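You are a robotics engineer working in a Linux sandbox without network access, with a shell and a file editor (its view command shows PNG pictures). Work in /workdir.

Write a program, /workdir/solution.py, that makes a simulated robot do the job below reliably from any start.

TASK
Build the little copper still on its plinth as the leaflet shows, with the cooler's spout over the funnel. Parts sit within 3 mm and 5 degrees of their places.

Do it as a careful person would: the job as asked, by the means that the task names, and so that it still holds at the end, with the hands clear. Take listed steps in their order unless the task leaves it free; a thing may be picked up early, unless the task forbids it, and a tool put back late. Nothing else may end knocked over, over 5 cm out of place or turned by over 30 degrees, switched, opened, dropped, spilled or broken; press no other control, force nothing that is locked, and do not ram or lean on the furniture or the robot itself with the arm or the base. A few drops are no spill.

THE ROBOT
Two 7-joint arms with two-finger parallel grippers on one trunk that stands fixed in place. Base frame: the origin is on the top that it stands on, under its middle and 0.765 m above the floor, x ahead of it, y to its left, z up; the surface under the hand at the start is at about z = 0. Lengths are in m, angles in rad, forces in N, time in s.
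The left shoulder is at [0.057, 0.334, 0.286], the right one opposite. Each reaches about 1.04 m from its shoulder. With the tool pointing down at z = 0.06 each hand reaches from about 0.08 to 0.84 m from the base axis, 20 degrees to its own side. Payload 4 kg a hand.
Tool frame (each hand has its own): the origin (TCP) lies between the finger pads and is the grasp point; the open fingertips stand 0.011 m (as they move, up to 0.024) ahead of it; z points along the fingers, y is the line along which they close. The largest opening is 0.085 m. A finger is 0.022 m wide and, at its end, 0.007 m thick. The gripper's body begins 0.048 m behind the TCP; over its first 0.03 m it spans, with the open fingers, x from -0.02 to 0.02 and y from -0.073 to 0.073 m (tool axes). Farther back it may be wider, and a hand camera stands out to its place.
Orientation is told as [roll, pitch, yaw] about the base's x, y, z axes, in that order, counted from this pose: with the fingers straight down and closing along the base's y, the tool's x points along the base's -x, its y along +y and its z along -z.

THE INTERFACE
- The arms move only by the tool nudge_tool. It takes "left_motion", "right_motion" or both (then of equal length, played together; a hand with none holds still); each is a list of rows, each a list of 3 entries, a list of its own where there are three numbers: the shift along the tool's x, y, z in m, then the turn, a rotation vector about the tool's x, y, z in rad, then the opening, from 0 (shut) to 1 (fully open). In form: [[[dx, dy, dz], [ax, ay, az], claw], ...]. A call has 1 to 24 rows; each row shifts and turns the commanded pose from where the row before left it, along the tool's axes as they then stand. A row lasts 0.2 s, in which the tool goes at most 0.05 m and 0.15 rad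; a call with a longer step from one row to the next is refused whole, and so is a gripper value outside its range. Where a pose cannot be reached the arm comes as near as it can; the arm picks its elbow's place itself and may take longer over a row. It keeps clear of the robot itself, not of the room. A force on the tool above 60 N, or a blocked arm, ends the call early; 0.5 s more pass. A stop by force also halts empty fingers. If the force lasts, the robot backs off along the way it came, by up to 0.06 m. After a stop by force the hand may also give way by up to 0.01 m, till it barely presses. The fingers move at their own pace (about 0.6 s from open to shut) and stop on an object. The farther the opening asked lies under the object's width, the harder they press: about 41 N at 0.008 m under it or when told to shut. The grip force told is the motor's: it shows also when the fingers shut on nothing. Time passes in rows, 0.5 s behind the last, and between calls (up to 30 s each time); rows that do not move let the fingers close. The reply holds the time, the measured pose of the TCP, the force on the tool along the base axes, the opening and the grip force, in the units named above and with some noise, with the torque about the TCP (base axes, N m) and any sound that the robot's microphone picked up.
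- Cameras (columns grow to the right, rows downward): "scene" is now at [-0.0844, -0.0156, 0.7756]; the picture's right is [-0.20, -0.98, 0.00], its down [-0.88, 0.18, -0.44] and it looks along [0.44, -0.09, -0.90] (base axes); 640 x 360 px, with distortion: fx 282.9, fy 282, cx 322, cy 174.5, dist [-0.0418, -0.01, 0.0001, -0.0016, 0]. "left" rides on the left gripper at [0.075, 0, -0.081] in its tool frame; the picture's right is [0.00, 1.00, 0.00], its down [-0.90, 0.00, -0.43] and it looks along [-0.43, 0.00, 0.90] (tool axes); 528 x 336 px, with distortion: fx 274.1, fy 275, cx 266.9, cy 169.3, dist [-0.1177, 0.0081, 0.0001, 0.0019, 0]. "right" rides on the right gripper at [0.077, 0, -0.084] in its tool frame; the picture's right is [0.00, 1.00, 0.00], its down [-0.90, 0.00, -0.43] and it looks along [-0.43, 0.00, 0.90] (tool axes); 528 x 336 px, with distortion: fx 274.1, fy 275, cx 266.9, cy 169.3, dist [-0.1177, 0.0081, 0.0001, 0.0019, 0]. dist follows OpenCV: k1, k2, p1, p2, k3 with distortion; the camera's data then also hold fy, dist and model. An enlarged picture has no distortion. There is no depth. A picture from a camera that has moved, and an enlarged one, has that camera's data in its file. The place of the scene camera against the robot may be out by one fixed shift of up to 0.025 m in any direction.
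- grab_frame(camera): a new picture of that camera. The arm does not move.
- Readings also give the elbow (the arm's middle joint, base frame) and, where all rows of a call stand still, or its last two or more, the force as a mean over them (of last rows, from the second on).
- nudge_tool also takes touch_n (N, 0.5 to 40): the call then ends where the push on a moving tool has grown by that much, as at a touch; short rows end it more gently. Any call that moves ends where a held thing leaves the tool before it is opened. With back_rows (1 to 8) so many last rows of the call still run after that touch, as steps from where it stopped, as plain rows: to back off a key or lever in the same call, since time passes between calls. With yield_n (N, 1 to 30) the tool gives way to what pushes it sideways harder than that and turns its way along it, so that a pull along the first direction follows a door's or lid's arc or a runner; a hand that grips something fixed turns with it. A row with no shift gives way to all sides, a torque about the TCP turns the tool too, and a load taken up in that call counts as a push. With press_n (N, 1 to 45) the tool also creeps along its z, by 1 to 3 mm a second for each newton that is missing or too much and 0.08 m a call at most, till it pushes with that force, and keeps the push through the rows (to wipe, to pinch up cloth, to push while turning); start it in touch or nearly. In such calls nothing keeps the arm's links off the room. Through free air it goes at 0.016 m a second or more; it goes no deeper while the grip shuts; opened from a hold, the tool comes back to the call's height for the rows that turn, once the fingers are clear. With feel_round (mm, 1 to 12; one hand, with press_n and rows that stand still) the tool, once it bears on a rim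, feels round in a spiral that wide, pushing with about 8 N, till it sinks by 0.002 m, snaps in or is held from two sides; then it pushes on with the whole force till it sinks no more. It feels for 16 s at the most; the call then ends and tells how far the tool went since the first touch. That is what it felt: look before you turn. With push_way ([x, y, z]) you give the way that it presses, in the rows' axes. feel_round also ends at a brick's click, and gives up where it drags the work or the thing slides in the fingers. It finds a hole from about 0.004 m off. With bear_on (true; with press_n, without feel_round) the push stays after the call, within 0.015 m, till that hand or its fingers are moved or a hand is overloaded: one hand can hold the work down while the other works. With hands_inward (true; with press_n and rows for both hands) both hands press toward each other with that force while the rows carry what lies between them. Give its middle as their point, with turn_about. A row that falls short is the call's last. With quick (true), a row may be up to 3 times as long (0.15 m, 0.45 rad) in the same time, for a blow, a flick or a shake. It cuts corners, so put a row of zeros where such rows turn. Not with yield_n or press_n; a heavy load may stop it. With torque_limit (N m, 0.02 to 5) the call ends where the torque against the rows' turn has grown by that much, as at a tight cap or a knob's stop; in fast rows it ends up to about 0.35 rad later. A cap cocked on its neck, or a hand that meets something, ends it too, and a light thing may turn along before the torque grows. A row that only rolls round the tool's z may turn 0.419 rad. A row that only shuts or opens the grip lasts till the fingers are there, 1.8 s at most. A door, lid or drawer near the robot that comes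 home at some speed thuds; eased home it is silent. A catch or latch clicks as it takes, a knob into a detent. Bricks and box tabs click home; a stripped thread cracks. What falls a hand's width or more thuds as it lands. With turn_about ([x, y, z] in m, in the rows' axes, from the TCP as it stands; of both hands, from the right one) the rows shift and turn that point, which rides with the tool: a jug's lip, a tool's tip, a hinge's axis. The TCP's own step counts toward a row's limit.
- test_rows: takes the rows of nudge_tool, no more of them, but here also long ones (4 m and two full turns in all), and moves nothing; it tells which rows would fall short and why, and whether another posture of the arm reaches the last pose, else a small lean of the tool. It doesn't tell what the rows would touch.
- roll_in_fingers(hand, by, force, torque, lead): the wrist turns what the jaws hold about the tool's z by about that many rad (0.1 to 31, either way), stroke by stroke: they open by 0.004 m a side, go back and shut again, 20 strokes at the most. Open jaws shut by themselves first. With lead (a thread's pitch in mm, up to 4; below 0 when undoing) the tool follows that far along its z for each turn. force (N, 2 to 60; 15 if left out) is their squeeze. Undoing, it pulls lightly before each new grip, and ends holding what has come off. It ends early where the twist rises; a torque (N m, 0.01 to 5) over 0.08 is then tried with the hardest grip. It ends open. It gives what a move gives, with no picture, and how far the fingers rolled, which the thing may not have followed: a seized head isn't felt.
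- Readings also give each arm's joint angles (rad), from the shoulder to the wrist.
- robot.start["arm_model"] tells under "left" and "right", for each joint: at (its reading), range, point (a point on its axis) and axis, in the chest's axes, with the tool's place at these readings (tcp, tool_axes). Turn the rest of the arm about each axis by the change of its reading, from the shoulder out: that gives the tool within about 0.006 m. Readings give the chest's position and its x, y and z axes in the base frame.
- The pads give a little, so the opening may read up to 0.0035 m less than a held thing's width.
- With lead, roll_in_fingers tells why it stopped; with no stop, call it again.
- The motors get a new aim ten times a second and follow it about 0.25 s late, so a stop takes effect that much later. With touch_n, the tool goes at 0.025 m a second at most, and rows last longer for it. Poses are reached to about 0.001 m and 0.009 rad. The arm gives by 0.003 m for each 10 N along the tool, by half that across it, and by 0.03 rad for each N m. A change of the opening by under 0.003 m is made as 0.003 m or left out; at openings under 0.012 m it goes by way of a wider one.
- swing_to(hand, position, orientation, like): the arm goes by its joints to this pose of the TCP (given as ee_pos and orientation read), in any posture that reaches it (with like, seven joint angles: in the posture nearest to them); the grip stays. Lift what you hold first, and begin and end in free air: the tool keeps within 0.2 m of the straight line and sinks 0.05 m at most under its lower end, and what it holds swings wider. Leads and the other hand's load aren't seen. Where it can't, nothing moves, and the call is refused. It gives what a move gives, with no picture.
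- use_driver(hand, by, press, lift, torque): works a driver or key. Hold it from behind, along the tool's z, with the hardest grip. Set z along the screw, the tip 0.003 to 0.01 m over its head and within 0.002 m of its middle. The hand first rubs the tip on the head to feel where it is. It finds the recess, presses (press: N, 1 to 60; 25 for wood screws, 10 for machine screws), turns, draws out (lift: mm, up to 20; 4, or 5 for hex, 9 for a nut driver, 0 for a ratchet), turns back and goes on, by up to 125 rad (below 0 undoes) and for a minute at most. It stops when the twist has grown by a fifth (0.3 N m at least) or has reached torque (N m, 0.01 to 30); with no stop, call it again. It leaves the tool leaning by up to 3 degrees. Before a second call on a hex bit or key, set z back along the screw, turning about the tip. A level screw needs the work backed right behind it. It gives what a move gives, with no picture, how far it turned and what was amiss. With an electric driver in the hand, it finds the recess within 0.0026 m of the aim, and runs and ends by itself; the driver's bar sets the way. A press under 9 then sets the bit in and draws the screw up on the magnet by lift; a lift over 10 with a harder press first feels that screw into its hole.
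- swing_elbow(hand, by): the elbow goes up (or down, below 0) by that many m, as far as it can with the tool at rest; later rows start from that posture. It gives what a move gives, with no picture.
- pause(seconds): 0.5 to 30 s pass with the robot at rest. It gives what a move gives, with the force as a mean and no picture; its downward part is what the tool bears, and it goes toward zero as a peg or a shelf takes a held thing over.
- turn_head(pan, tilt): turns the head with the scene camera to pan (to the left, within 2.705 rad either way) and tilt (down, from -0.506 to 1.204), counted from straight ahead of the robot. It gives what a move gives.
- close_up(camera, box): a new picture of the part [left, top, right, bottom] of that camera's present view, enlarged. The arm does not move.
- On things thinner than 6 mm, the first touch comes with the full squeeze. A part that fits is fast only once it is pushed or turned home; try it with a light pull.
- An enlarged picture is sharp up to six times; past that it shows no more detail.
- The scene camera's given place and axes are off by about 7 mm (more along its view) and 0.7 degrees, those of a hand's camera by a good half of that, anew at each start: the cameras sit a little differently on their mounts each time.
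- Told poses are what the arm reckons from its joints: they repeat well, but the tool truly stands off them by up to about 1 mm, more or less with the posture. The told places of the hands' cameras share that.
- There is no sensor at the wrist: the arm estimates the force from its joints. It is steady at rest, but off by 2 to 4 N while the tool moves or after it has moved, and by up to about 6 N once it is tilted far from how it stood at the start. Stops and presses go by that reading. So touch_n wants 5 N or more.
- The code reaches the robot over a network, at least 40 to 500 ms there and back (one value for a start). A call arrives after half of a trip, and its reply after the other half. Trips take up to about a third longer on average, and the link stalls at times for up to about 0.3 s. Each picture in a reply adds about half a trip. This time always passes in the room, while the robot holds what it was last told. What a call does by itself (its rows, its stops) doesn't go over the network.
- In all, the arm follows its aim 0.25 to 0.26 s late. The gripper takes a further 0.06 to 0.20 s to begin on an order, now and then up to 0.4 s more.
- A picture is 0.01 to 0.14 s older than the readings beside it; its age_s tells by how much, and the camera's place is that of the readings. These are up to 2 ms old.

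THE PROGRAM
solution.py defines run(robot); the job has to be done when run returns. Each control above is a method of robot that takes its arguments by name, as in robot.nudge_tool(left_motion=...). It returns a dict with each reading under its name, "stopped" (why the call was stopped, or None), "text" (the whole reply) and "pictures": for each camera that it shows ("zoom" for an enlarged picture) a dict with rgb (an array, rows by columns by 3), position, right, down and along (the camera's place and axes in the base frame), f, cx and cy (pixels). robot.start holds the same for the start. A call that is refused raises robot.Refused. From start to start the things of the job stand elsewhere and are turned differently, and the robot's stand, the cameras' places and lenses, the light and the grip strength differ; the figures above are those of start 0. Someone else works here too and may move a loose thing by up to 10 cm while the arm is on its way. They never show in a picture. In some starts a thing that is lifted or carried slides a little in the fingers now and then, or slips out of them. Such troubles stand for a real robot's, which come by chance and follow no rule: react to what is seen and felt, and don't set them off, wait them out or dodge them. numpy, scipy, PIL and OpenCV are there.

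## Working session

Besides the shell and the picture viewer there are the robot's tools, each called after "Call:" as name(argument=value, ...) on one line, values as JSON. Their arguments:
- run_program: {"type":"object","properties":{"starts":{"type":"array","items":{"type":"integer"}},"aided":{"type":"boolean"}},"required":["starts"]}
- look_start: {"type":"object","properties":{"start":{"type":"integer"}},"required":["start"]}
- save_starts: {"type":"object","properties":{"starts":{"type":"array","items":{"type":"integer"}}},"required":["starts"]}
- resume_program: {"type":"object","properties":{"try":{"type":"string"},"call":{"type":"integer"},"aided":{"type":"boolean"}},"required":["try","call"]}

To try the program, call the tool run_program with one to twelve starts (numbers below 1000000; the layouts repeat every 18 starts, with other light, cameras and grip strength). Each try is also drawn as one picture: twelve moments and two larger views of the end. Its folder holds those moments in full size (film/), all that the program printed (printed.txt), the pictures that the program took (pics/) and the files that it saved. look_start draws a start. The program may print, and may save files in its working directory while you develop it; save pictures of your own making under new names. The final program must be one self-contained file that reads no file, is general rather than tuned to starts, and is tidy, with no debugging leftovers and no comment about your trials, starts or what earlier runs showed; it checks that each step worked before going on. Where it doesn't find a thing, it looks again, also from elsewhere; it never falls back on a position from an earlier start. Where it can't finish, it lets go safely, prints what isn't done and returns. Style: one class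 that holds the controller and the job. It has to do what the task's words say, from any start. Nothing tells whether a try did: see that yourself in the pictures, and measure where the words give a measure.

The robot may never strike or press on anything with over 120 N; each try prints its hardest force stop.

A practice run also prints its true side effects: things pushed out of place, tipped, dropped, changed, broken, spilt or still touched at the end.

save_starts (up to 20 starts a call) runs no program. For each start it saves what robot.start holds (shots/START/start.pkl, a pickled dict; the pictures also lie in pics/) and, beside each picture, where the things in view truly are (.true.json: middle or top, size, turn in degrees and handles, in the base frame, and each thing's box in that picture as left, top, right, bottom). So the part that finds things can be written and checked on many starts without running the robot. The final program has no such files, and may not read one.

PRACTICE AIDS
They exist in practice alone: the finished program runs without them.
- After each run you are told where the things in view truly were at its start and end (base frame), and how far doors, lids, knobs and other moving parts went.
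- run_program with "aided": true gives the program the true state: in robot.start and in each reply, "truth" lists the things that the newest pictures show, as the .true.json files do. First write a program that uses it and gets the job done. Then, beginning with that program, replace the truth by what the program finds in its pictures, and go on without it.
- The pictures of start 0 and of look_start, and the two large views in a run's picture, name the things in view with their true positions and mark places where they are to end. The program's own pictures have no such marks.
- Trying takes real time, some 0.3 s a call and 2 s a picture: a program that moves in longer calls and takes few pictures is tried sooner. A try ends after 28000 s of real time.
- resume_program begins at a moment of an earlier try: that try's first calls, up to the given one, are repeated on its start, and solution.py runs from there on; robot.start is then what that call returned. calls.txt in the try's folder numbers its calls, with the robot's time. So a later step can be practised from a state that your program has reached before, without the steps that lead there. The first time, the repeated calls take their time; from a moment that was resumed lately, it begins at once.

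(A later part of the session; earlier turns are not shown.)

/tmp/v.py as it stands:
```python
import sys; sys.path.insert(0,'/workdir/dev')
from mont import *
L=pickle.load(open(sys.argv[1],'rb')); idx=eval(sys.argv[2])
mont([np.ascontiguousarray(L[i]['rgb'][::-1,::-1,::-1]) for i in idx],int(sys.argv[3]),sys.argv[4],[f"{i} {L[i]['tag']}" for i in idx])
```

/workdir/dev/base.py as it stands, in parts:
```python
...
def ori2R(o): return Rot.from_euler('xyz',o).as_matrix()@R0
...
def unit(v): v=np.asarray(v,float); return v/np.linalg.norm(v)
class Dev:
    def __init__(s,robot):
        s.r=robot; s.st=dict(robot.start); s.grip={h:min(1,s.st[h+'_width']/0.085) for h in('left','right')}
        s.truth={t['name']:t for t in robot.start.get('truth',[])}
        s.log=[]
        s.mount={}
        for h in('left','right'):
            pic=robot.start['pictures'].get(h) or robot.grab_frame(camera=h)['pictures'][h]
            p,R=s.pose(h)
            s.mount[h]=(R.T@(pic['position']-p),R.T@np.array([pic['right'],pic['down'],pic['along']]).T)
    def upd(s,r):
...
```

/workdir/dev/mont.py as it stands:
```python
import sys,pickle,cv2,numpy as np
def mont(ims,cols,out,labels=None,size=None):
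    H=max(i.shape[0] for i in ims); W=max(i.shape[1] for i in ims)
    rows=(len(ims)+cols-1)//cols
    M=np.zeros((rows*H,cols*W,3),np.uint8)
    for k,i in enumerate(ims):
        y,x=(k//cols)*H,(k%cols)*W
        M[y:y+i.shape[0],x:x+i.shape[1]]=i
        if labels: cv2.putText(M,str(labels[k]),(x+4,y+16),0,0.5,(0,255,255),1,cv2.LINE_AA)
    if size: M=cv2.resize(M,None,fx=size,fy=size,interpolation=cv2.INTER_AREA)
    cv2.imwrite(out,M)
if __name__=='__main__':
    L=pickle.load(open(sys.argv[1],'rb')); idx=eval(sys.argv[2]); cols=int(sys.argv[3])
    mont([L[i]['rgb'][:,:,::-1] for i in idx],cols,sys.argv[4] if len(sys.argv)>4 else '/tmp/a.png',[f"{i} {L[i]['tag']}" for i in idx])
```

Call:
run_program(starts=[1], aided=true)

```text
start 1: the program ran to its end; ended at 221 s after 130 calls; force stops 0; side effects: none; picture: runs/006_start1/film.png
truly, at the start (base frame, m): copper still plinth middle [0.281, -0.007, 0.015], turned -88.0 degrees; spirit lamp middle [0.205, 0.21, 0.019], turned -91.0 degrees; wick holder middle [0.25, 0.3, 0.023], turned 175.0 degrees; still stove middle [0.208, 0.359, 0.035], turned -91.0 degrees; still boiler middle [0.45, 0.312, 0.046], turned -31.0 degrees; still seal ring middle [0.309, 0.396, 0.012], turned 21.0 degrees; still column middle [0.297, 0.209, 0.031], turned -91.0 degrees; lavender basket middle [0.395, 0.215, 0.034], turned -91.0 degrees; still head middle [0.354, -0.224, 0.038], turned 85.0 degrees; lavender water flask middle [0.263, -0.209, 0.033], turned 100.0 degrees; tiny enamel funnel middle [0.151, -0.262, 0.015], turned 23.0 degrees; cooler pedestal middle [0.194, -0.347, 0.048], turned -91.0 degrees; little cooler tub middle [0.312, -0.381, 0.042], turned 47.0 degrees; cooling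 coil middle [0.271, -0.272, 0.045], turned -91.0 degrees; swan neck pipe middle [0.414, -0.279, 0.051], turned -91.0 degrees; still thermometer middle [0.294, 0.268, 0.02], turned -14.0 degrees
truly, at the end (base frame, m): copper still plinth middle [0.281, -0.007, 0.015], turned -88.0 degrees; spirit lamp middle [0.205, 0.209, 0.019], turned -92.0 degrees; wick holder middle [0.25, 0.299, 0.023], turned 176.0 degrees; still stove middle [0.209, 0.359, 0.035], turned -91.0 degrees; still boiler middle [0.45, 0.312, 0.046], turned -31.0 degrees; still seal ring middle [0.309, 0.396, 0.012], turned 21.0 degrees; still column middle [0.297, 0.209, 0.031], turned -91.0 degrees; still head middle [0.354, -0.224, 0.038], turned 85.0 degrees; lavender water flask middle [0.263, -0.209, 0.033], turned 100.0 degrees; tiny enamel funnel middle [0.151, -0.262, 0.015], turned 23.0 degrees; cooler pedestal middle [0.194, -0.347, 0.048], turned -91.0 degrees; little cooler tub middle [0.312, -0.381, 0.042], turned 47.0 degrees; cooling coil middle [0.271, -0.272, 0.045], turned -91.0 degrees; swan neck pipe middle [0.414, -0.279, 0.051], turned -91.0 degrees; still thermometer middle [0.295, 0.268, 0.02], turned -15.0 degrees; little copper still leaflet middle [0.545, -0.002, 0.133], turned -90.0 degrees
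14.2
spirit lamp -20 0.04 29.3 [ 0.0007  0.0004 -0.0001] [-0.105, 0.869, -0.976, 2.328, 0.81, 0.798, 1.977]
wick holder 35 0.0241 29.9 [0.0002 0.0007 0.001 ] [-0.78, 0.805, -0.934, 2.361, 0.688, 0.661, 1.827]
still thermometer 35 0.026 28.2 [ 0.0004 -0.0003 -0.0003] [-0.536, 0.716, -0.888, 2.36, 0.813, 0.564, 1.529]
still stove 20 0.058 31.2 [0.0002 0.     0.0002] [-1.031, 1.011, -1.171, 2.274, 0.749, 1.107, 2.058]
158.2
lavender water flask -20 0.0192 34.7 [0.0002 0.0004 0.0002] [-0.077, 0.63, -0.777, 2.229, 0.517, 0.768, 2.409]
cooler pedestal 10 0.0516 29.2 [0.0002 0.0001 0.0004] [-0.675, 0.607, -0.707, 2.304, 0.344, 0.925, 2.641]
short left [0.2792 0.0055 0.109 ] [0.2769 0.0062 0.0837]
```

```bash
cd /workdir; python3 -c "
import pickle
L=pickle.load(open('runs/006_start1/log.pkl','rb'))
print([(i,l['tag'][:10]) for i,l in enumerate(L)])"
cat > dev/ortho.py <<'EOF'
# resample a side view onto the vertical plane through a point, with a mm grid
import pickle,numpy as np,cv2,sys
sys.path.insert(0,'/workdir/dev')
from base import *
from mont import mont
def ortho(l,O,xr,zr,ppm,grid=5):
    C=l['position']; v=O-C; v[2]=0; v=unit(v); e=np.cross(v,[0,0,1])
    xs=np.arange(xr[0]*ppm,xr[1]*ppm)/ppm; zs=np.arange(zr[1]*ppm,zr[0]*ppm,-1)/ppm
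    P=O+xs[None,:,None]*e/1000+zs[:,None,None]*np.array([0,0,1.])/1000-C
    u=l['f']*(P@l['right'])/(P@l['along'])+l['cx']; w=l['f']*(P@l['down'])/(P@l['along'])+l['cy']
    im=cv2.remap(np.ascontiguousarray(l['rgb'][:,:,::-1]),u.astype(np.float32),w.astype(np.float32),cv2.INTER_CUBIC)
    ov=im.copy()
    for x in range(int(np.ceil(xr[0]/grid))*grid,xr[1],grid):
        c=int((x-xr[0])*ppm); cv2.line(ov,(c,0),(c,9999),(0,255,0) if x%(2*grid)==0 else (255,255,0),1)
        if x%(2*grid)==0: cv2.putText(im,str(x),(c+1,im.shape[0]-3),0,0.35,(0,0,0),1); cv2.putText(ov,str(x),(c+1,im.shape[0]-3),0,0.35,(0,0,0),1)
    for z in range(int(np.ceil(zr[0]/grid))*grid,zr[1],grid):
        c=int((zr[1]-z)*ppm); cv2.line(ov,(0,c),(9999,c),(0,255,0) if z%(2*grid)==0 else (255,255,0),1)
        if z%(2*grid)==0: cv2.putText(im,str(z),(1,c-1),0,0.35,(0,0,0),1); cv2.putText(ov,str(z),(1,c-1),0,0.35,(0,0,0),1)
    return cv2.addWeighted(im,0.7,ov,0.3,0)
EOF
python3 - <<'EOF'
import sys; sys.path.insert(0,'/workdir/dev')
from ortho import *
L=pickle.load(open('runs/006_start1/log.pkl','rb'))
ims=[]
for i in (0,2):
    l=L[i]; ims.append(ortho(l,np.array(l['st']['left_ee_pos']),(-120,120),(-30,250),2,10))
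for i in (3,4,6):
    l=L[i]; ims.append(ortho(l,np.array(l['st']['left_ee_pos']),(-80,80),(-30,95),3,10))
mont(ims[:2]+[np.vstack(ims[2:4])[:750:1],ims[4]],4,'/tmp/a.png')
EOF
```

```text
[(0, 'gripper'), (1, 'gripper'), (2, 'gripper'), (3, 'gripper'), (4, 'gripper'), (5, 'own'), (6, 'gripper'), (7, 'own'), (8, 'spirit lam'), (9, 'spirit lam'), (10, 'spirit lam'), (11, 'spirit lam'), (12, 'spirit lam'), (13, 'wick holde'), (14, 'wick holde'), (15, 'wick holde'), (16, 'wick holde'), (17, 'wick holde'), (18, 'still ther'), (19, 'still ther'), (20, 'still ther'), (21, 'still ther'), (22, 'still ther'), (23, 'still stov'), (24, 'still stov'), (25, 'still stov'), (26, 'still stov'), (27, 'still stov'), (28, 'lavender w'), (29, 'lavender w'), (30, 'lavender w'), (31, 'lavender w'), (32, 'lavender w'), (33, 'cooler ped'), (34, 'cooler ped'), (35, 'cooler ped'), (36, 'cooler ped'), (37, 'cooler ped'), (38, 'rings'), (39, 'low'), (40, 'tray')]
```

View /tmp/a.png

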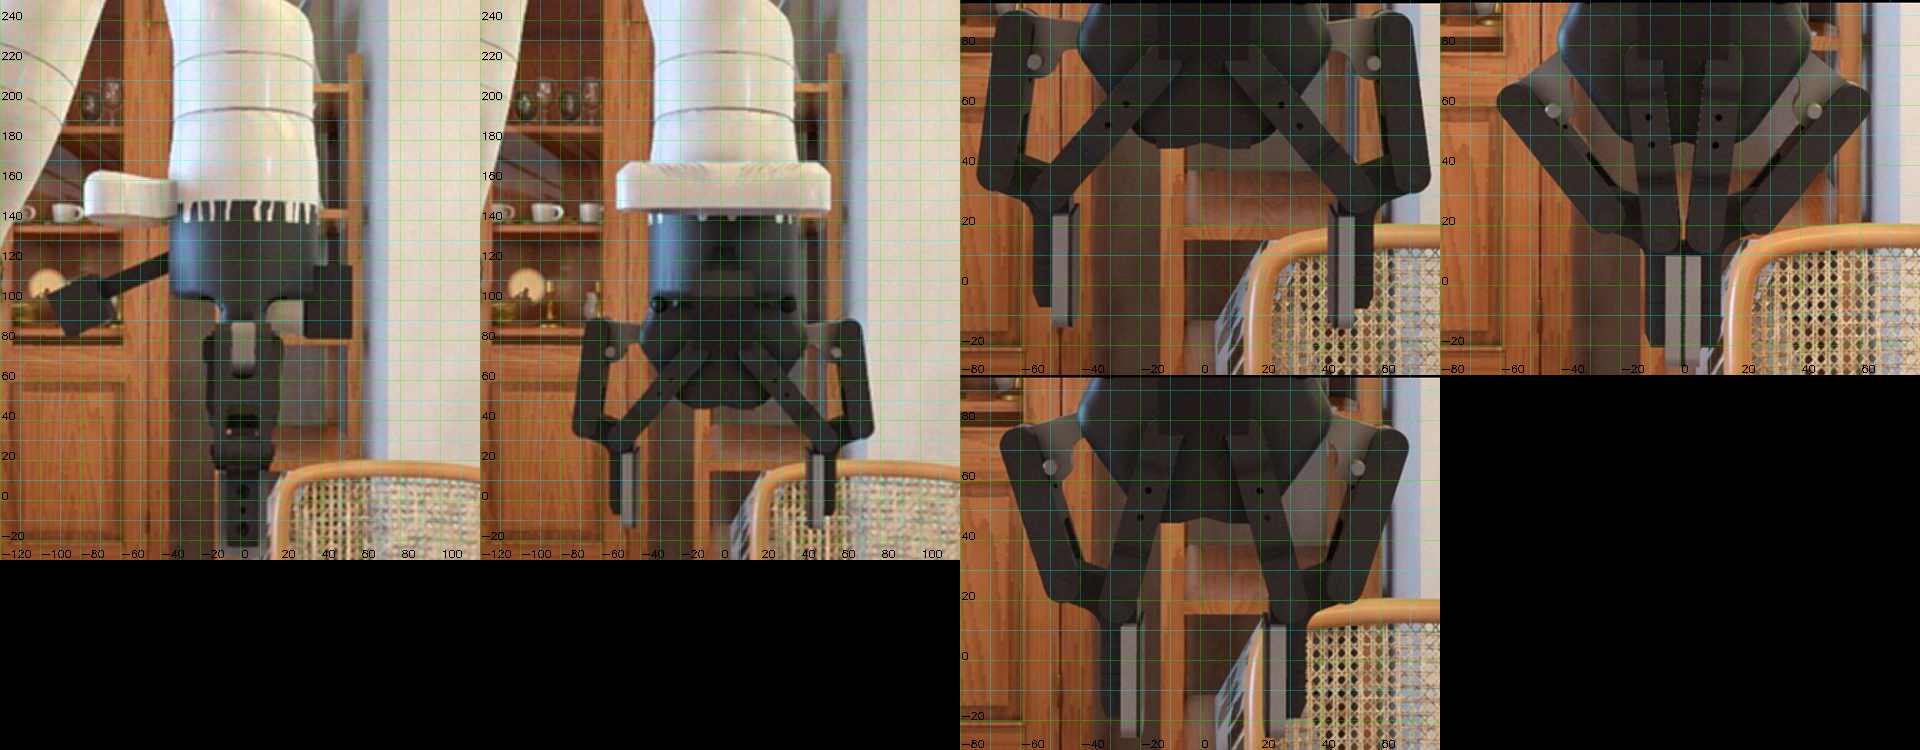

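```bash
cd /workdir
python3 /tmp/v.py runs/006_start1/log.pkl '[10,12,15,17,20,22,25,27,30,32,35,37,38,39,40,33]' 4 /tmp/a.png;python3 -c "
import cv2; a=cv2.imread('/tmp/a.png'); cv2.imwrite('/tmp/a.png',cv2.resize(a,None,fx=.75,fy=.75,interpolation=cv2.INTER_AREA))"
```

```text
(no output)
```

View /tmp/a.png

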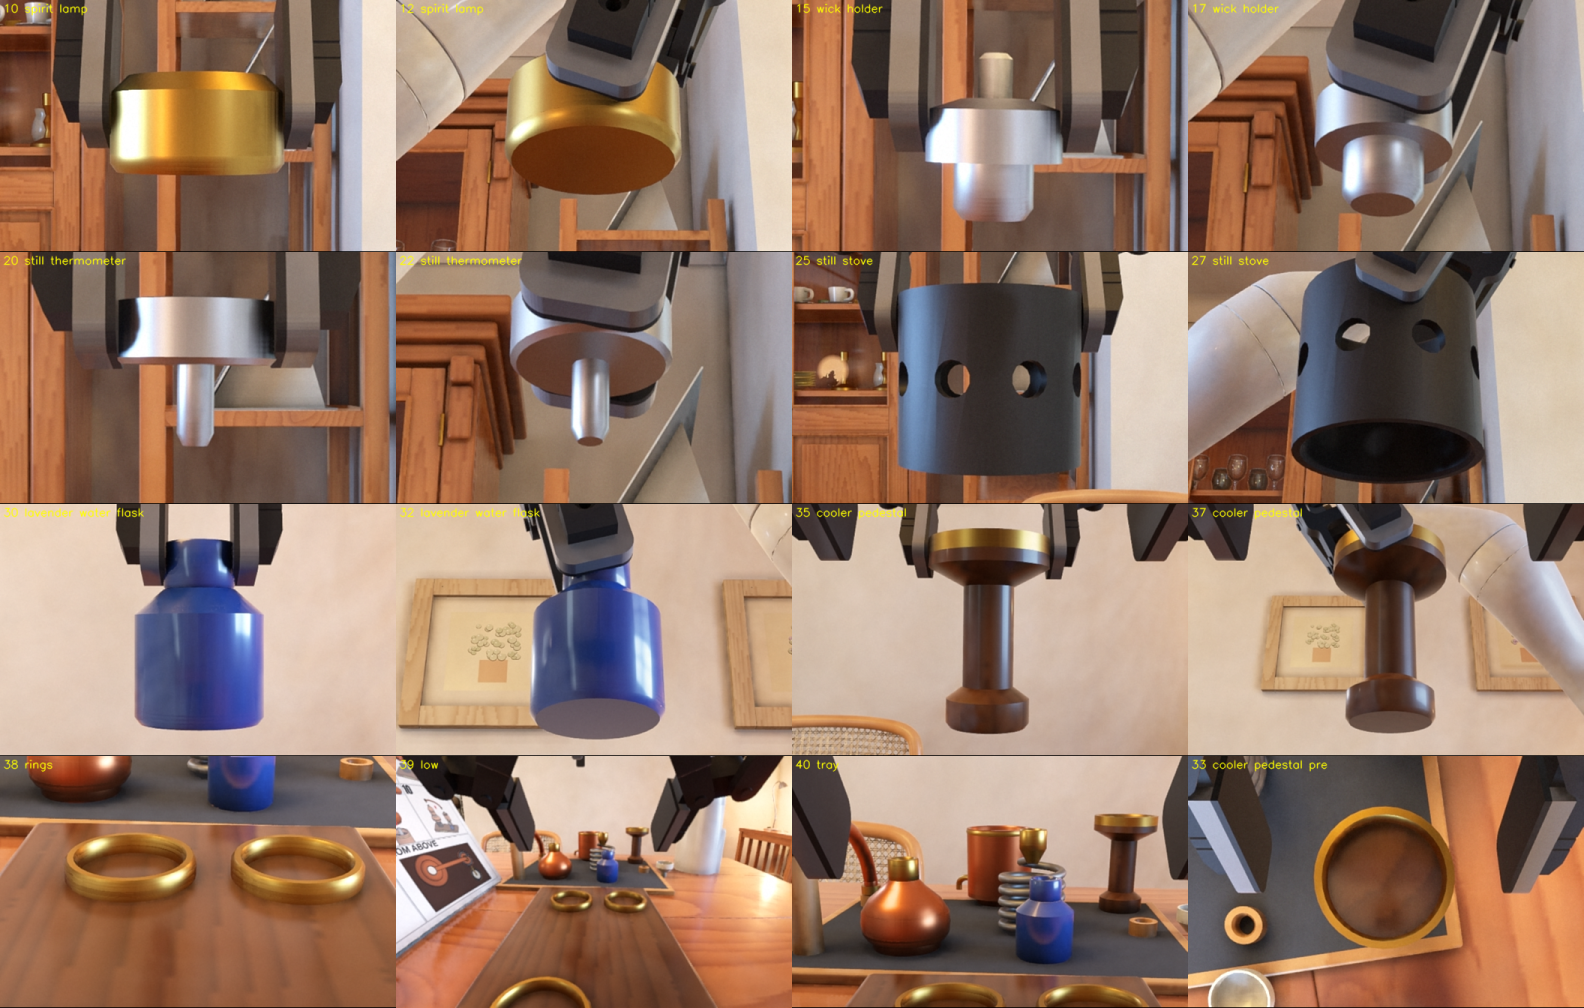

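```bash
cd /workdir; cat > dev/p0_head.py <<'EOF'
"""Builds the little copper still on its plinth, in the order of its leaflet.

Every thing is described by a model of its shape. The hand cameras find it by
fitting the model's visible edges to their pictures; the same models serve to
plan grips and paths that touch nothing else. Lengths in the tables are in mm,
all others in m. A pose is a 4 x 4 matrix in the robot's base frame.
"""
from types import SimpleNamespace as Record

import cv2
import numpy as np
from scipy import ndimage
from scipy.interpolate import CubicSpline
from scipy.spatial import cKDTree
from scipy.spatial.transform import Rotation

MM = 0.001
DEG = np.pi / 180
UP = np.array([0.0, 0.0, 1.0])


# ---------------------------------------------------------------- geometry

def unit(v):
    return v / np.maximum(np.linalg.norm(v, axis=-1, keepdims=True), 1e-12)


def pose_of(position=(0, 0, 0), turn=(0, 0, 0)):
    """The pose with this position, turned by a rotation vector."""
    pose = np.eye(4)
    pose[:3, :3] = Rotation.from_rotvec(np.array(turn, float)).as_matrix()
    pose[:3, 3] = position
    return pose


def spun(angle):
    return pose_of(turn=UP * angle)


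def shifted(pose, by):
    out = pose.copy()
    out[..., :3, 3] += by
    return out


def to_world(pose, points):
    """Points of a pose's frame in the frame above it; poses may be stacked."""
    points = np.asarray(points)
    if pose.ndim == 2:
        return points @ pose[:3, :3].T + pose[:3, 3]
    return points @ np.swapaxes(pose[:, :3, :3], 1, 2) + pose[:, None, :3, 3]


def to_local(pose, points):
    return (points - pose[:3, 3]) @ pose[:3, :3]


def twisted(pose, twist, pivot):
    """The pose shifted by twist[:3] and turned by twist[3:] about a point."""
    return pose_of(pivot + twist[:3], twist[3:]) @ shifted(pose, -pivot)


def turn_between(a, b):
    """The rotation vector that takes pose a's axes to pose b's."""
    return Rotation.from_matrix(b[:3, :3] @ a[:3, :3].T).as_rotvec()


def angle_between(u, v):
    return np.arccos(np.clip(np.sum(unit(u) * unit(v), axis=-1), -1, 1))


def heading(pose):
    return np.arctan2(pose[1, 0], pose[0, 0])


def wrapped(angle):
    return (angle + np.pi) % (2 * np.pi) - np.pi


def resampled(line, step):
    """Evenly spaced points along a polyline."""
    run = np.r_[0, np.cumsum(np.linalg.norm(np.diff(line, axis=0), axis=1))]
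    at = np.linspace(0, run[-1], max(2, int(np.ceil(run[-1] / step)) + 1))
    return np.stack([np.interp(at, run, c) for c in line.T], axis=1)

EOF
cat > dev/p1_bodies.py <<'EOF'

# ------------------------------------------------------------------ bodies
# A body gives its signed distance from points, the edges that it shows to an
# eye (points with tangents), and points on its surface.

EDGE_STEP = 1.5 * MM
CREASE = 36 * DEG


def table_distance(table, low, cell, points):
    """Looks distances up in a grid, and extends it beyond its border."""
    at = (points - low) / cell
    inside = np.clip(at, 0, np.array(table.shape) - 1)
    near = table[tuple(np.moveaxis((inside + 0.5).astype(np.intp), -1, 0))]
    at -= inside
    beyond = np.einsum("...i,...i", at, at) * cell ** 2
    return np.where(beyond > 0, np.sqrt(near ** 2 + beyond), near)


def lathe(outline, at=(0, 0, 0), marks=()):
    """A turned body. The outline (radius, height) runs outward along the
    bottom, up the outside and back; marks are corners where the colour changes."""
    corner, at = np.array(outline, float) * MM, np.array(at, float) * MM
    side = np.roll(corner, -1, axis=0) - corner
    after = unit(np.c_[side[:, 1], -side[:, 0]])
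    before = np.roll(after, 1, axis=0)
    bend = np.arctan2(before[:, 0] * after[:, 1] - before[:, 1] * after[:, 0],
                      np.sum(before * after, axis=1))
    sharp = np.abs(bend) > CREASE
    sharp[list(marks)] = True

    counts = np.ceil(2 * np.pi * corner[:, 0] / EDGE_STEP).astype(int)
    ring = np.repeat(np.arange(len(corner)), counts)
    angle = np.concatenate([np.arange(n) * 2 * np.pi / max(n, 1) for n in counts])
    radial = np.c_[np.cos(angle), np.sin(angle), 0 * angle]
    circles = radial * corner[ring, :1] + UP * corner[ring, 1:]

    counts = np.round(np.linalg.norm(side, axis=1) / EDGE_STEP).astype(int) * (after[:, 0] > 0.05)
    wall = np.repeat(np.arange(len(corner)), counts)
    share = np.concatenate([(np.arange(n) + 0.5) / max(n, 1) for n in counts])
    flank = corner[wall] + side[wall] * share[:, None]

    cell, low = 0.25 * MM, np.array([0, corner[:, 1].min() - 0.04])
    size = np.ceil((corner.max(axis=0) + 0.04 - low) / cell).astype(int)
    solid = np.zeros(size, np.uint8)
    cv2.fillPoly(solid, [np.round((corner - low)[:, ::-1] / cell).astype(np.int32)], 1)
    table = cell * np.where(solid, 1 - ndimage.distance_transform_edt(solid),
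                            ndimage.distance_transform_edt(1 - solid))

    def distance(points):
        p = points - at
        return table_distance(table, low, cell, np.stack([np.hypot(p[..., 0], p[..., 1]), p[..., 2]], -1))

    def edges(eye):
        eye = eye - at
        sight = np.c_[radial @ eye - corner[ring, 0], eye[2] - corner[ring, 1]]
        faces = [np.sum(sight * n[ring], axis=1) > 0 for n in (before, after)]
        shown = np.where(bend[ring] > 0, (faces[0] != faces[1]) | (sharp[ring] & faces[0]),
                         sharp[ring] & faces[0] & faces[1])
        points, tangents = [circles[shown]], [np.cross(UP, radial[shown])]
        n = after[wall]
        graze = (n[:, 0] * flank[:, 0] - n[:, 1] * (eye[2] - flank[:, 1])) / (n[:, 0] * np.hypot(*eye[:2]) + 1e-9)
        shown = np.abs(graze) < 1
        for sign in (-1, 1):
            a = np.arctan2(eye[1], eye[0]) + sign * np.arccos(graze[shown])
            out = np.c_[np.cos(a), np.sin(a), 0 * a]
            points.append(out * flank[shown, :1] + UP * flank[shown, 1:])
            tangents.append(UP * n[shown, :1] - out * n[shown, 1:])
        return np.vstack(points) + at, np.vstack(tangents)

    line = np.vstack([corner, resampled(corner, 5 * MM)])
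    skin = [[r * np.cos(a), r * np.sin(a), z] for r, z in line
            for a in np.linspace(0, 2 * np.pi, 4 * int(1 + r / (3.5 * MM)), endpoint=False)]
    return Record(distance=distance, edges=edges, skin=np.array(skin) + at)


def tube(course, radius):
    """A round tube along a smooth course."""
    course, radius = np.array(course, float) * MM, radius * MM
    run = np.r_[0, np.cumsum(np.linalg.norm(np.diff(course, axis=0), axis=1))]
    curve = CubicSpline(run, course)
    at = np.arange(0, run[-1], EDGE_STEP)
    centre, along = curve(at), unit(curve(at, 1))

    cell, low = 1.0 * MM, centre.min(axis=0) - 0.018
    size = np.ceil((centre.max(axis=0) + 0.018 - low) / cell).astype(int)
    grid = low + cell * np.moveaxis(np.indices(size), 0, -1)
    table = cKDTree(centre).query(grid)[0] - radius + 0.3 * cell

    def edges(eye):
        sight = unit(eye - centre)
        shown = np.abs(np.sum(sight * along, axis=1)) < 0.9
        across = radius * unit(np.cross(along, sight))[shown]
        return np.vstack([centre[shown] + across, centre[shown] - across]), np.vstack([along[shown]] * 2)

    a = unit(np.cross(along, [0.1, 1.0, 0.1]))
    b = np.cross(along, a)
    skin = np.vstack([(centre + radius * way)[::4] for way in (a, -a, b, -b)])
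    return Record(distance=lambda points: table_distance(table, low, cell, points), edges=edges, skin=skin)


def block(low, high, step=4, shows_edges=True):
    """A box; it shows the edges of its top, and its skin has this spacing."""
    low, high = np.array(low, float) * MM, np.array(high, float) * MM
    (x0, y0, _), (x1, y1, z) = low, high
    corner = np.array([[x0, y0, z], [x1, y0, z], [x1, y1, z], [x0, y1, z], [x0, y0, z]])
    sides = [resampled(corner[i:i + 2], step * MM)[1:-1] for i in range(4)] if shows_edges else [np.zeros((0, 3))]
    points = np.vstack(sides)
    tangents = np.vstack([np.zeros_like(s) + unit(corner[i + 1] - corner[i]) for i, s in enumerate(sides)])

    def distance(p):
        out = np.maximum(low - p, p - high)
        far = np.maximum(out, 0)
        return np.sqrt(np.einsum("...i,...i", far, far)) + np.minimum(out.max(axis=-1), 0)

    ticks = [np.linspace(a, b, 2 + int((b - a) / (step * MM))) for a, b in zip(low, high)]
    grid = np.stack(np.meshgrid(*ticks), -1).reshape(-1, 3)
    return Record(distance=distance, edges=lambda eye: (points, tangents), skin=grid[distance(grid) > -1e-6])


def shape_of(*bodies, **traits):
    """Bodies joined into the shape of one thing."""
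    skin = np.vstack([b.skin for b in bodies])
    centre = (skin.min(axis=0) + skin.max(axis=0)) / 2
    traits = {"round": len(bodies) == 1, "templates": {}, **traits}
    return Record(bodies=bodies, skin=skin, centre=centre, height=skin[:, 2].max(),
                  reach=np.linalg.norm(skin - centre, axis=1).max(), **traits)


def distance_to(shape, pose, points):
    local = to_local(pose, points)
    return np.min([body.distance(local) for body in shape.bodies], axis=0)


def hidden_by(shape, pose, points, eye, step, depth):
    """Which points the shape hides from the eye, by more than this depth."""
    sight = unit(eye - points)
    offset = to_world(pose, shape.centre) - points
    ahead = np.sum(offset * sight, axis=1)
    half = np.sqrt(np.maximum(shape.reach ** 2 - np.sum(offset ** 2, axis=1) + ahead ** 2, 0))
    first, last = np.maximum(ahead - half, step), np.minimum(ahead + half, np.linalg.norm(eye - points, axis=1))
    near = np.flatnonzero(last > first)
    hidden = np.zeros(len(points), bool)
    if len(near):
        count = int((last - first)[near].max() / step) + 2
        way = np.linspace(first[near], last[near], count, axis=1)
        probes = points[near, None] + way[..., None] * sight[near, None]
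        hidden[near] = distance_to(shape, pose, probes).min(axis=1) < -depth
    return hidden


def visible_edges(shape, eye):
    """The edge points and tangents that an eye in the shape's frame sees."""
    points, tangents = (np.vstack(x) for x in zip(*[body.edges(eye) for body in shape.bodies]))
    shown = ~hidden_by(shape, np.eye(4), points, eye, 1.0 * MM, 0.2 * MM)
    return points[shown], tangents[shown]

EOF
cat > dev/prof.py <<'EOF'
# working profiles (dev): name -> (outline, marks)
P={
'lamp':([(0,0),(18,0),(20,2),(20,18.5),(15.5,22),(8.5,22),(7.5,20),(7.5,10),(0,10)],()),
'wick':([(0,0),(5.3,0),(6.8,2),(6.8,10),(12,10),(12,19),(2.9,21),(2.9,28),(2,29),(0,29)],()),
'thermometer':([(0,0),(2,0),(3,2),(3,13),(12,13),(13,14),(13,23),(0,23)],()),
'stove':([(26.5,0),(29,0),(29,53),(26,53),(25,51),(25,2)],()),
'flask':([(0,0),(16.5,0),(18,2),(18,31),(9,38),(9.6,39),(9.6,50),(7,50),(5.8,48),(5.8,36),(0,36)],()),
'pedestal':([(0,0),(16.5,0),(18,2),(18,13),(10.5,18),(10.5,60),(12,60),(26,68),(26,73),(26,80),(23,80),(22,78),(22,73),(0,73)],(8,)),
'basket':([(0,0),(20,0),(22.5,3),(22.5,25),(21,25),(21,22),(6,22),(6,49),(4.3,51),(0,51)],()),
'boiler':([(0,0),(22,0),(23,2),(23,7),(32,7),(40,17),(43.5,27),(45,29.5),(43.5,32),(42,42),(36,51),(29,58),(23,58),(23,73),(22,75),(20.3,75),(20.3,58),(38,30),(20,5),(0,5)],()),
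'head':([(19.5,0),(22,0),(23,2),(23,7),(27,7),(29,12),(29,20),(28,27),(22,34),(15,41),(9.6,46),(9.6,59),(7,59),(5.8,57),(5.8,46),(25,24),(19.5,7)],(10,)),
'funnel':([(0,0),(4,0),(4.9,2),(4.9,12),(9,12),(16,20),(16,29),(14.5,29),(14.5,20),(0,14)],()),
'tub':([(0,0),(20,0),(21,2),(21,7),(28.5,7),(28.5,61),(29,63),(28.5,67),(26.5,67),(26,65),(26,10),(0,10)],()),
'seal':([(24.5,0),(28,0),(28,9),(24.5,9),(23.6,7.5),(23.6,1.5)],()),
'column':([(24.5,0),(27,0),(27,46),(24.5,46),(23.6,44),(23.6,2)],()),
'socket':([(0,50),(4,50),(9.6,62),(9.6,74),(7,74),(5.8,72),(5.8,62),(0,62)],()),
}
EOF
cat > dev/p2_fit.py <<'EOF'

# ------------------------------------------------------------ model fitting
# A view is a picture with its camera's pose (x right, y down, z along), the
# products of its colour gradients, and the things that may hide others in it.

EDGE_CONTRAST = 0.012


def view_of(picture, camera, **more):
    rgb = cv2.GaussianBlur(picture["rgb"].astype(np.float32), (0, 0), 0.7)
    gx, gy = (cv2.Scharr(rgb, cv2.CV_32F, *way) / 32 for way in ((1, 0), (0, 1)))
    light = cv2.GaussianBlur(rgb.mean(axis=2), (0, 0), 5) + 40
    tensor = np.dstack([(a * b).mean(axis=2) for a, b in ((gx, gx), (gx, gy), (gy, gy))]) / light[..., None] ** 2
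    more = {"blockers": [], "response": None, **more}
    return Record(rgb=picture["rgb"], tensor=tensor, camera=camera, f=picture["f"],
                  middle=np.array([picture["cx"], picture["cy"]]), size=np.array(rgb.shape[1::-1]), **more)


def project(view, points):
    """Pixels and depths of points in a view."""
    p = to_local(view.camera, points)
    depth = np.maximum(p[..., 2], 1e-3)
    return view.f * p[..., :2] / depth[..., None] + view.middle, depth


def in_frame(view, pixels, border=3):
    return np.all((pixels > border) & (pixels < view.size - 1 - border), axis=-1)


def expected_edges(view, shape, pose, others=()):
    """The shape's edge points that the view should show, with their tangents."""
    eye = view.camera[:3, 3]
    pixel, depth = project(view, to_world(pose, shape.centre))
    if depth < 0.03 or not in_frame(view, pixel, -view.f * shape.reach / depth):
        return np.zeros((0, 3)), np.zeros((0, 3))
    points, tangents = visible_edges(shape, to_local(pose, eye))
    points, tangents = to_world(pose, points), tangents @ pose[:3, :3].T
    shown = in_frame(view, project(view, points)[0])
    for other, where, depth in [*view.blockers, *((s, p, 0.4 * MM) for s, p in others)]:
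        shown[shown] = ~hidden_by(other, where, points[shown], eye, 2.5 * MM, depth)
    return points[shown], tangents[shown]


def edge_evidence(view, points, tangents, reach):
    """Searches the picture across each expected edge, this far either way.

    Gives the offsets (m) and strengths (0 to 1) of the edges met, how a shift
    of the point moves it across its edge, and the size of a pixel there."""
    pixels, depth = project(view, points)
    along = unit(project(view, points + 1e-4 * tangents)[0] - pixels)
    across = np.c_[-along[:, 1], along[:, 0]]
    scale = depth / view.f
    half = int(reach / np.median(scale)) + 4
    ticks = np.arange(-half, half + 1)
    where = (pixels[:, None] + ticks[:, None] * across[:, None]).astype(np.float32)
    xx, xy, yy = np.moveaxis(cv2.remap(view.tensor, where, None, cv2.INTER_CUBIC), -1, 0)
    nx, ny = across[:, :1], across[:, 1:]
    square = np.maximum(xx * nx * nx + 2 * xy * nx * ny + yy * ny * ny, 0)
    slope = np.sqrt(square)
    left, right = np.roll(slope, 1, axis=1), np.roll(slope, -1, axis=1)
    peak = (slope > left) & (slope >= right) & (square > 0.8 * (xx + yy))
    peak[:, [0, -1]] = False
    sharp = slope - ndimage.grey_opening(slope, size=(1, 9))
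    strength = peak * sharp ** 2 / (sharp ** 2 + EDGE_CONTRAST ** 2)
    offset = (ticks + peak * 0.5 * (right - left) / np.maximum(2 * slope - left - right, 1e-9)) * scale[:, None]
    best = np.argsort(-strength, axis=1)[:, :6]
    slant = -np.sum(across * (pixels - view.middle), axis=1) / view.f
    normal = np.c_[across, slant] @ view.camera[:3, :3].T
    return np.take_along_axis(offset, best, 1), np.take_along_axis(strength, best, 1), normal, scale


def gather_evidence(views, shape, pose, others, reach):
    """The edge evidence of all views, or None if they show too little of the shape."""
    found = []
    for index, view in enumerate(views):
        points, tangents = expected_edges(view, shape, pose, others)
        if len(points) > 5:
            found.append((*edge_evidence(view, points, tangents, reach), points, np.full(len(points), index)))
    if not found:
        return None
    offset, strength, normal, scale, points, index = (np.concatenate(x) for x in zip(*found))
    pivot = to_world(pose, shape.centre)
    return Record(offset=offset, strength=strength, normal=normal, scale=scale, points=points, index=index,
                  pivot=pivot, lever=np.c_[normal, np.cross(points - pivot, normal)])


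def nearest_edges(evidence, moved, tolerance):
    """For each point, the offset and the weight of the edge that suits it best."""
    spread = np.maximum(tolerance, 0.7 * evidence.scale)[:, None]
    weight = evidence.strength * np.exp(-0.5 * ((evidence.offset - moved[:, None]) / spread) ** 2)
    best = weight.argmax(axis=1)[:, None]
    return np.take_along_axis(evidence.offset, best, 1)[:, 0], weight.max(axis=1)


def search_twist(evidence, spread, reach):
    """The twist that lays most of the expected edges on real ones, by sampling."""
    rng = np.random.default_rng(0)
    use = rng.permutation(len(evidence.scale))[:500]
    ticks = np.linspace(-reach, reach, 81)
    gap = ticks[:, None] - evidence.offset[use, None]
    lever, rows = evidence.lever[use] * 40 / reach, np.arange(len(use)) * 81
    best = np.zeros((1, 6))
    for shrink in (1.0, 0.5, 0.25, 0.12):
        tolerance = np.maximum(0.2 * reach * shrink, 0.7 * evidence.scale[use])[:, None, None]
        field = (evidence.strength[use, None] * np.exp(-0.5 * (gap / tolerance) ** 2)).max(axis=2)
        field[:, [0, -1]] = 0
        tries = np.vstack([best, rng.choice(best, 800) + rng.normal(size=(800, 6)) * spread * shrink])
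        cells = np.clip(tries @ lever.T + 40.5, 0, 80).astype(np.intp)
        best = tries[np.argsort(-field.ravel()[cells + rows].sum(axis=1))[:12]]
    return best[0]


def fit_pose(views, shape, pose, shift, turn, others=(), rounds=2):
    """Fits a pose that is good to about this shift (m) and turn (rad) to the views.

    The result's support is the share of the expected edges that was found."""
    spread = np.r_[np.ones(3) * shift, np.ones(3) * turn]
    pose = pose.copy()
    for step in range(rounds + 2):
        searching = step < rounds
        scope = spread * 0.4 ** step
        reach = max(2.0 * (scope[:3].max() + 0.5 * scope[3:].max() * shape.reach), 1.2 * MM) if searching else 1.2 * MM
        evidence = gather_evidence(views, shape, pose, others, reach)
        if evidence is None:
            return Record(pose=pose, support=0.0, count=0)
        twist = search_twist(evidence, scope, reach) if searching else np.zeros(6)
        for tolerance in (0.4 * MM, 0.3 * MM, 0.2 * MM, 0.2 * MM):
            offset, weight = nearest_edges(evidence, evidence.lever @ twist, tolerance)
            weighted = evidence.lever.T * weight / np.maximum(evidence.scale, 0.2 * MM) ** 2
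            twist = np.linalg.solve(weighted @ evidence.lever + np.diag(1 / spread ** 2), weighted @ offset)
        pose = twisted(pose, twist, evidence.pivot)
    weight = nearest_edges(evidence, evidence.lever @ twist, 0.3 * MM)[1]
    return Record(pose=pose, support=weight.mean(), count=len(weight))

EOF
cat > dev/core.py <<'EOF'
import glob,os
_d=os.path.dirname(os.path.abspath(__file__))
exec(''.join(open(f).read() for f in sorted(glob.glob(_d+'/p[0-9]_*.py'))))
np.set_printoptions(precision=4,suppress=True,linewidth=170)
def cam_of(l):
    T=np.eye(4); T[:3,:3]=Rotation.from_matrix(np.array([l['right'],l['down'],l['along']]).T).as_matrix(); T[:3,3]=l['position']; return T
def overlay(view,items,scale=1,others=()):
    im=cv2.resize(np.ascontiguousarray(view.rgb[:,:,::-1]),None,fx=scale,fy=scale,interpolation=cv2.INTER_CUBIC)
    for shape,pose in items:
        ev=gather_evidence([view],shape,pose,others,0.0012)
        if ev is None: continue
        w=nearest_edges(ev,np.zeros(len(ev.scale)),0.0003)[1]
        for (u,v),k in zip(project(view,ev.points)[0],w):
            cv2.circle(im,(int(((u+.5)*scale-.5)*16),int(((v+.5)*scale-.5)*16)),16,(0,255,0) if k>.4 else (255,0,255),-1,cv2.LINE_AA,4)
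    return im
EOF
cat > dev/fitprof.py <<'EOF'
import sys,pickle,time; sys.path.insert(0,'/workdir/dev')
from core import *
from base import ori2R
from prof import P
from mont import mont
A=pickle.load(open('runs/004_start14/log.pkl','rb')); B=pickle.load(open('runs/005_start10/log.pkl','rb')); C=pickle.load(open('runs/006_start1/log.pkl','rb'))
FULL=dict(lamp='spirit lamp',wick='wick holder',thermometer='still thermometer',stove='still stove',flask='lavender water flask',pedestal='cooler pedestal',basket='lavender basket',boiler='still boiler',head='still head',funnel='tiny enamel funnel',tub='little cooler tub',seal='still seal ring',column='still column',socket='cooling coil')
HELD=dict(lamp=(C,9),wick=(C,14),thermometer=(C,19),stove=(C,24),flask=(C,29),pedestal=(C,34),basket=(B,26),boiler=(B,30),head=(B,34),funnel=(B,42),tub=(B,50),seal=(B,14),column=(B,22),socket=(B,54))
def tool(l,h):
    T=np.eye(4); T[:3,:3]=ori2R(l['st'][h+'_orientation']); T[:3,3]=l['st'][h+'_ee_pos']; return T
def truth_pose(l,n):
    t=[t for t in l['truth'] if t['name']==FULL[n]][0]; c=np.array(t['centre']); 
    if n=='tub':
        a=np.radians(t['yaw']+90); c[:2]+=0.016*np.array([np.cos(a),np.sin(a)])
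    return pose_of([c[0],c[1],t['foot_top_z'][0]])
def fingers(w):
    w*=1000; tip=10.5+np.sqrt(57**2-(37.5-(85-w)/2)**2)-43
    return shape_of(block((-11,w/2,tip-60),(11,w/2+13,tip)),block((-11,-w/2-13,tip-60),(11,-w/2,tip)))
def data(n):
    L,i=HELD[n]; h=L[i]['cam']; out=[]
    T0=truth_pose(L[i],n); rel=np.linalg.inv(tool(L[i],h))@T0; G=fingers(L[i]['st'][h+'_width'])
    for k in (1,2,3,0):
        l=L[i+k]; v=view_of(l,cam_of(l)); v.G=G; v.rel=np.linalg.inv(rel); out.append([v,tool(l,h)@rel])
    tops=[l for l in A if l['tag']==FULL[n] and n!='pedestal']+[l for l in C if l['tag']==FULL[n]+' pre']
    for l in tops:
        v=view_of(l,cam_of(l)); v.G=None; out.append([v,truth_pose(l,n)])
    return out
def fitone(v,sh,T,s=0.003,t=0.015):
    if v.G: v.blockers=[(v.G,T@v.rel,-0.0005)]
    r=fit_pose([v],sh,T,s,t)
    if v.G: v.blockers=[(v.G,r.pose@v.rel,-0.0005)]
    return r
if __name__=='__main__':
    ims=[]
    for n in sys.argv[1].split(','):
        D=data(n); sh=shape_of(lathe(P[n][0],marks=P[n][1])); t0=time.time()
        rs=[fitone(v,sh,T) for v,T in D]
        print(n,[round(r.support,2) for r in rs],time.time()-t0)
        ims+=[overlay(D[k][0],[(sh,rs[k].pose)]) for k in eval(sys.argv[2])]
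    mont(ims,int(sys.argv[3]),'/tmp/a.png')
EOF
python3 dev/fitprof.py lamp,wick,thermometer,stove,flask,pedestal '(0,-1)' 4
```

```text
lamp [np.float64(0.57), np.float64(0.6), np.float64(0.71), np.float64(0.65), np.float64(0.64), np.float64(0.68)] 0.2415027618408203
wick [np.float64(0.68), np.float64(0.67), np.float64(0.78), np.float64(0.85), np.float64(0.82), np.float64(0.9)] 0.15741348266601562
thermometer [np.float64(0.77), np.float64(0.93), np.float64(0.92), np.float64(0.89), np.float64(0.91), np.float64(0.92)] 0.12893199920654297
stove [np.float64(0.87), np.float64(0.88), np.float64(0.79), np.float64(0.61), np.float64(0.53), np.float64(0.62)] 0.3369729518890381
flask [np.float64(0.57), np.float64(0.66), np.float64(0.68), np.float64(0.71), np.float64(0.68), np.float64(0.77)] 0.22628450393676758
pedestal [np.float64(0.54), np.float64(0.51), np.float64(0.63), np.float64(0.76), np.float64(0.83)] 0.3359055519104004
```

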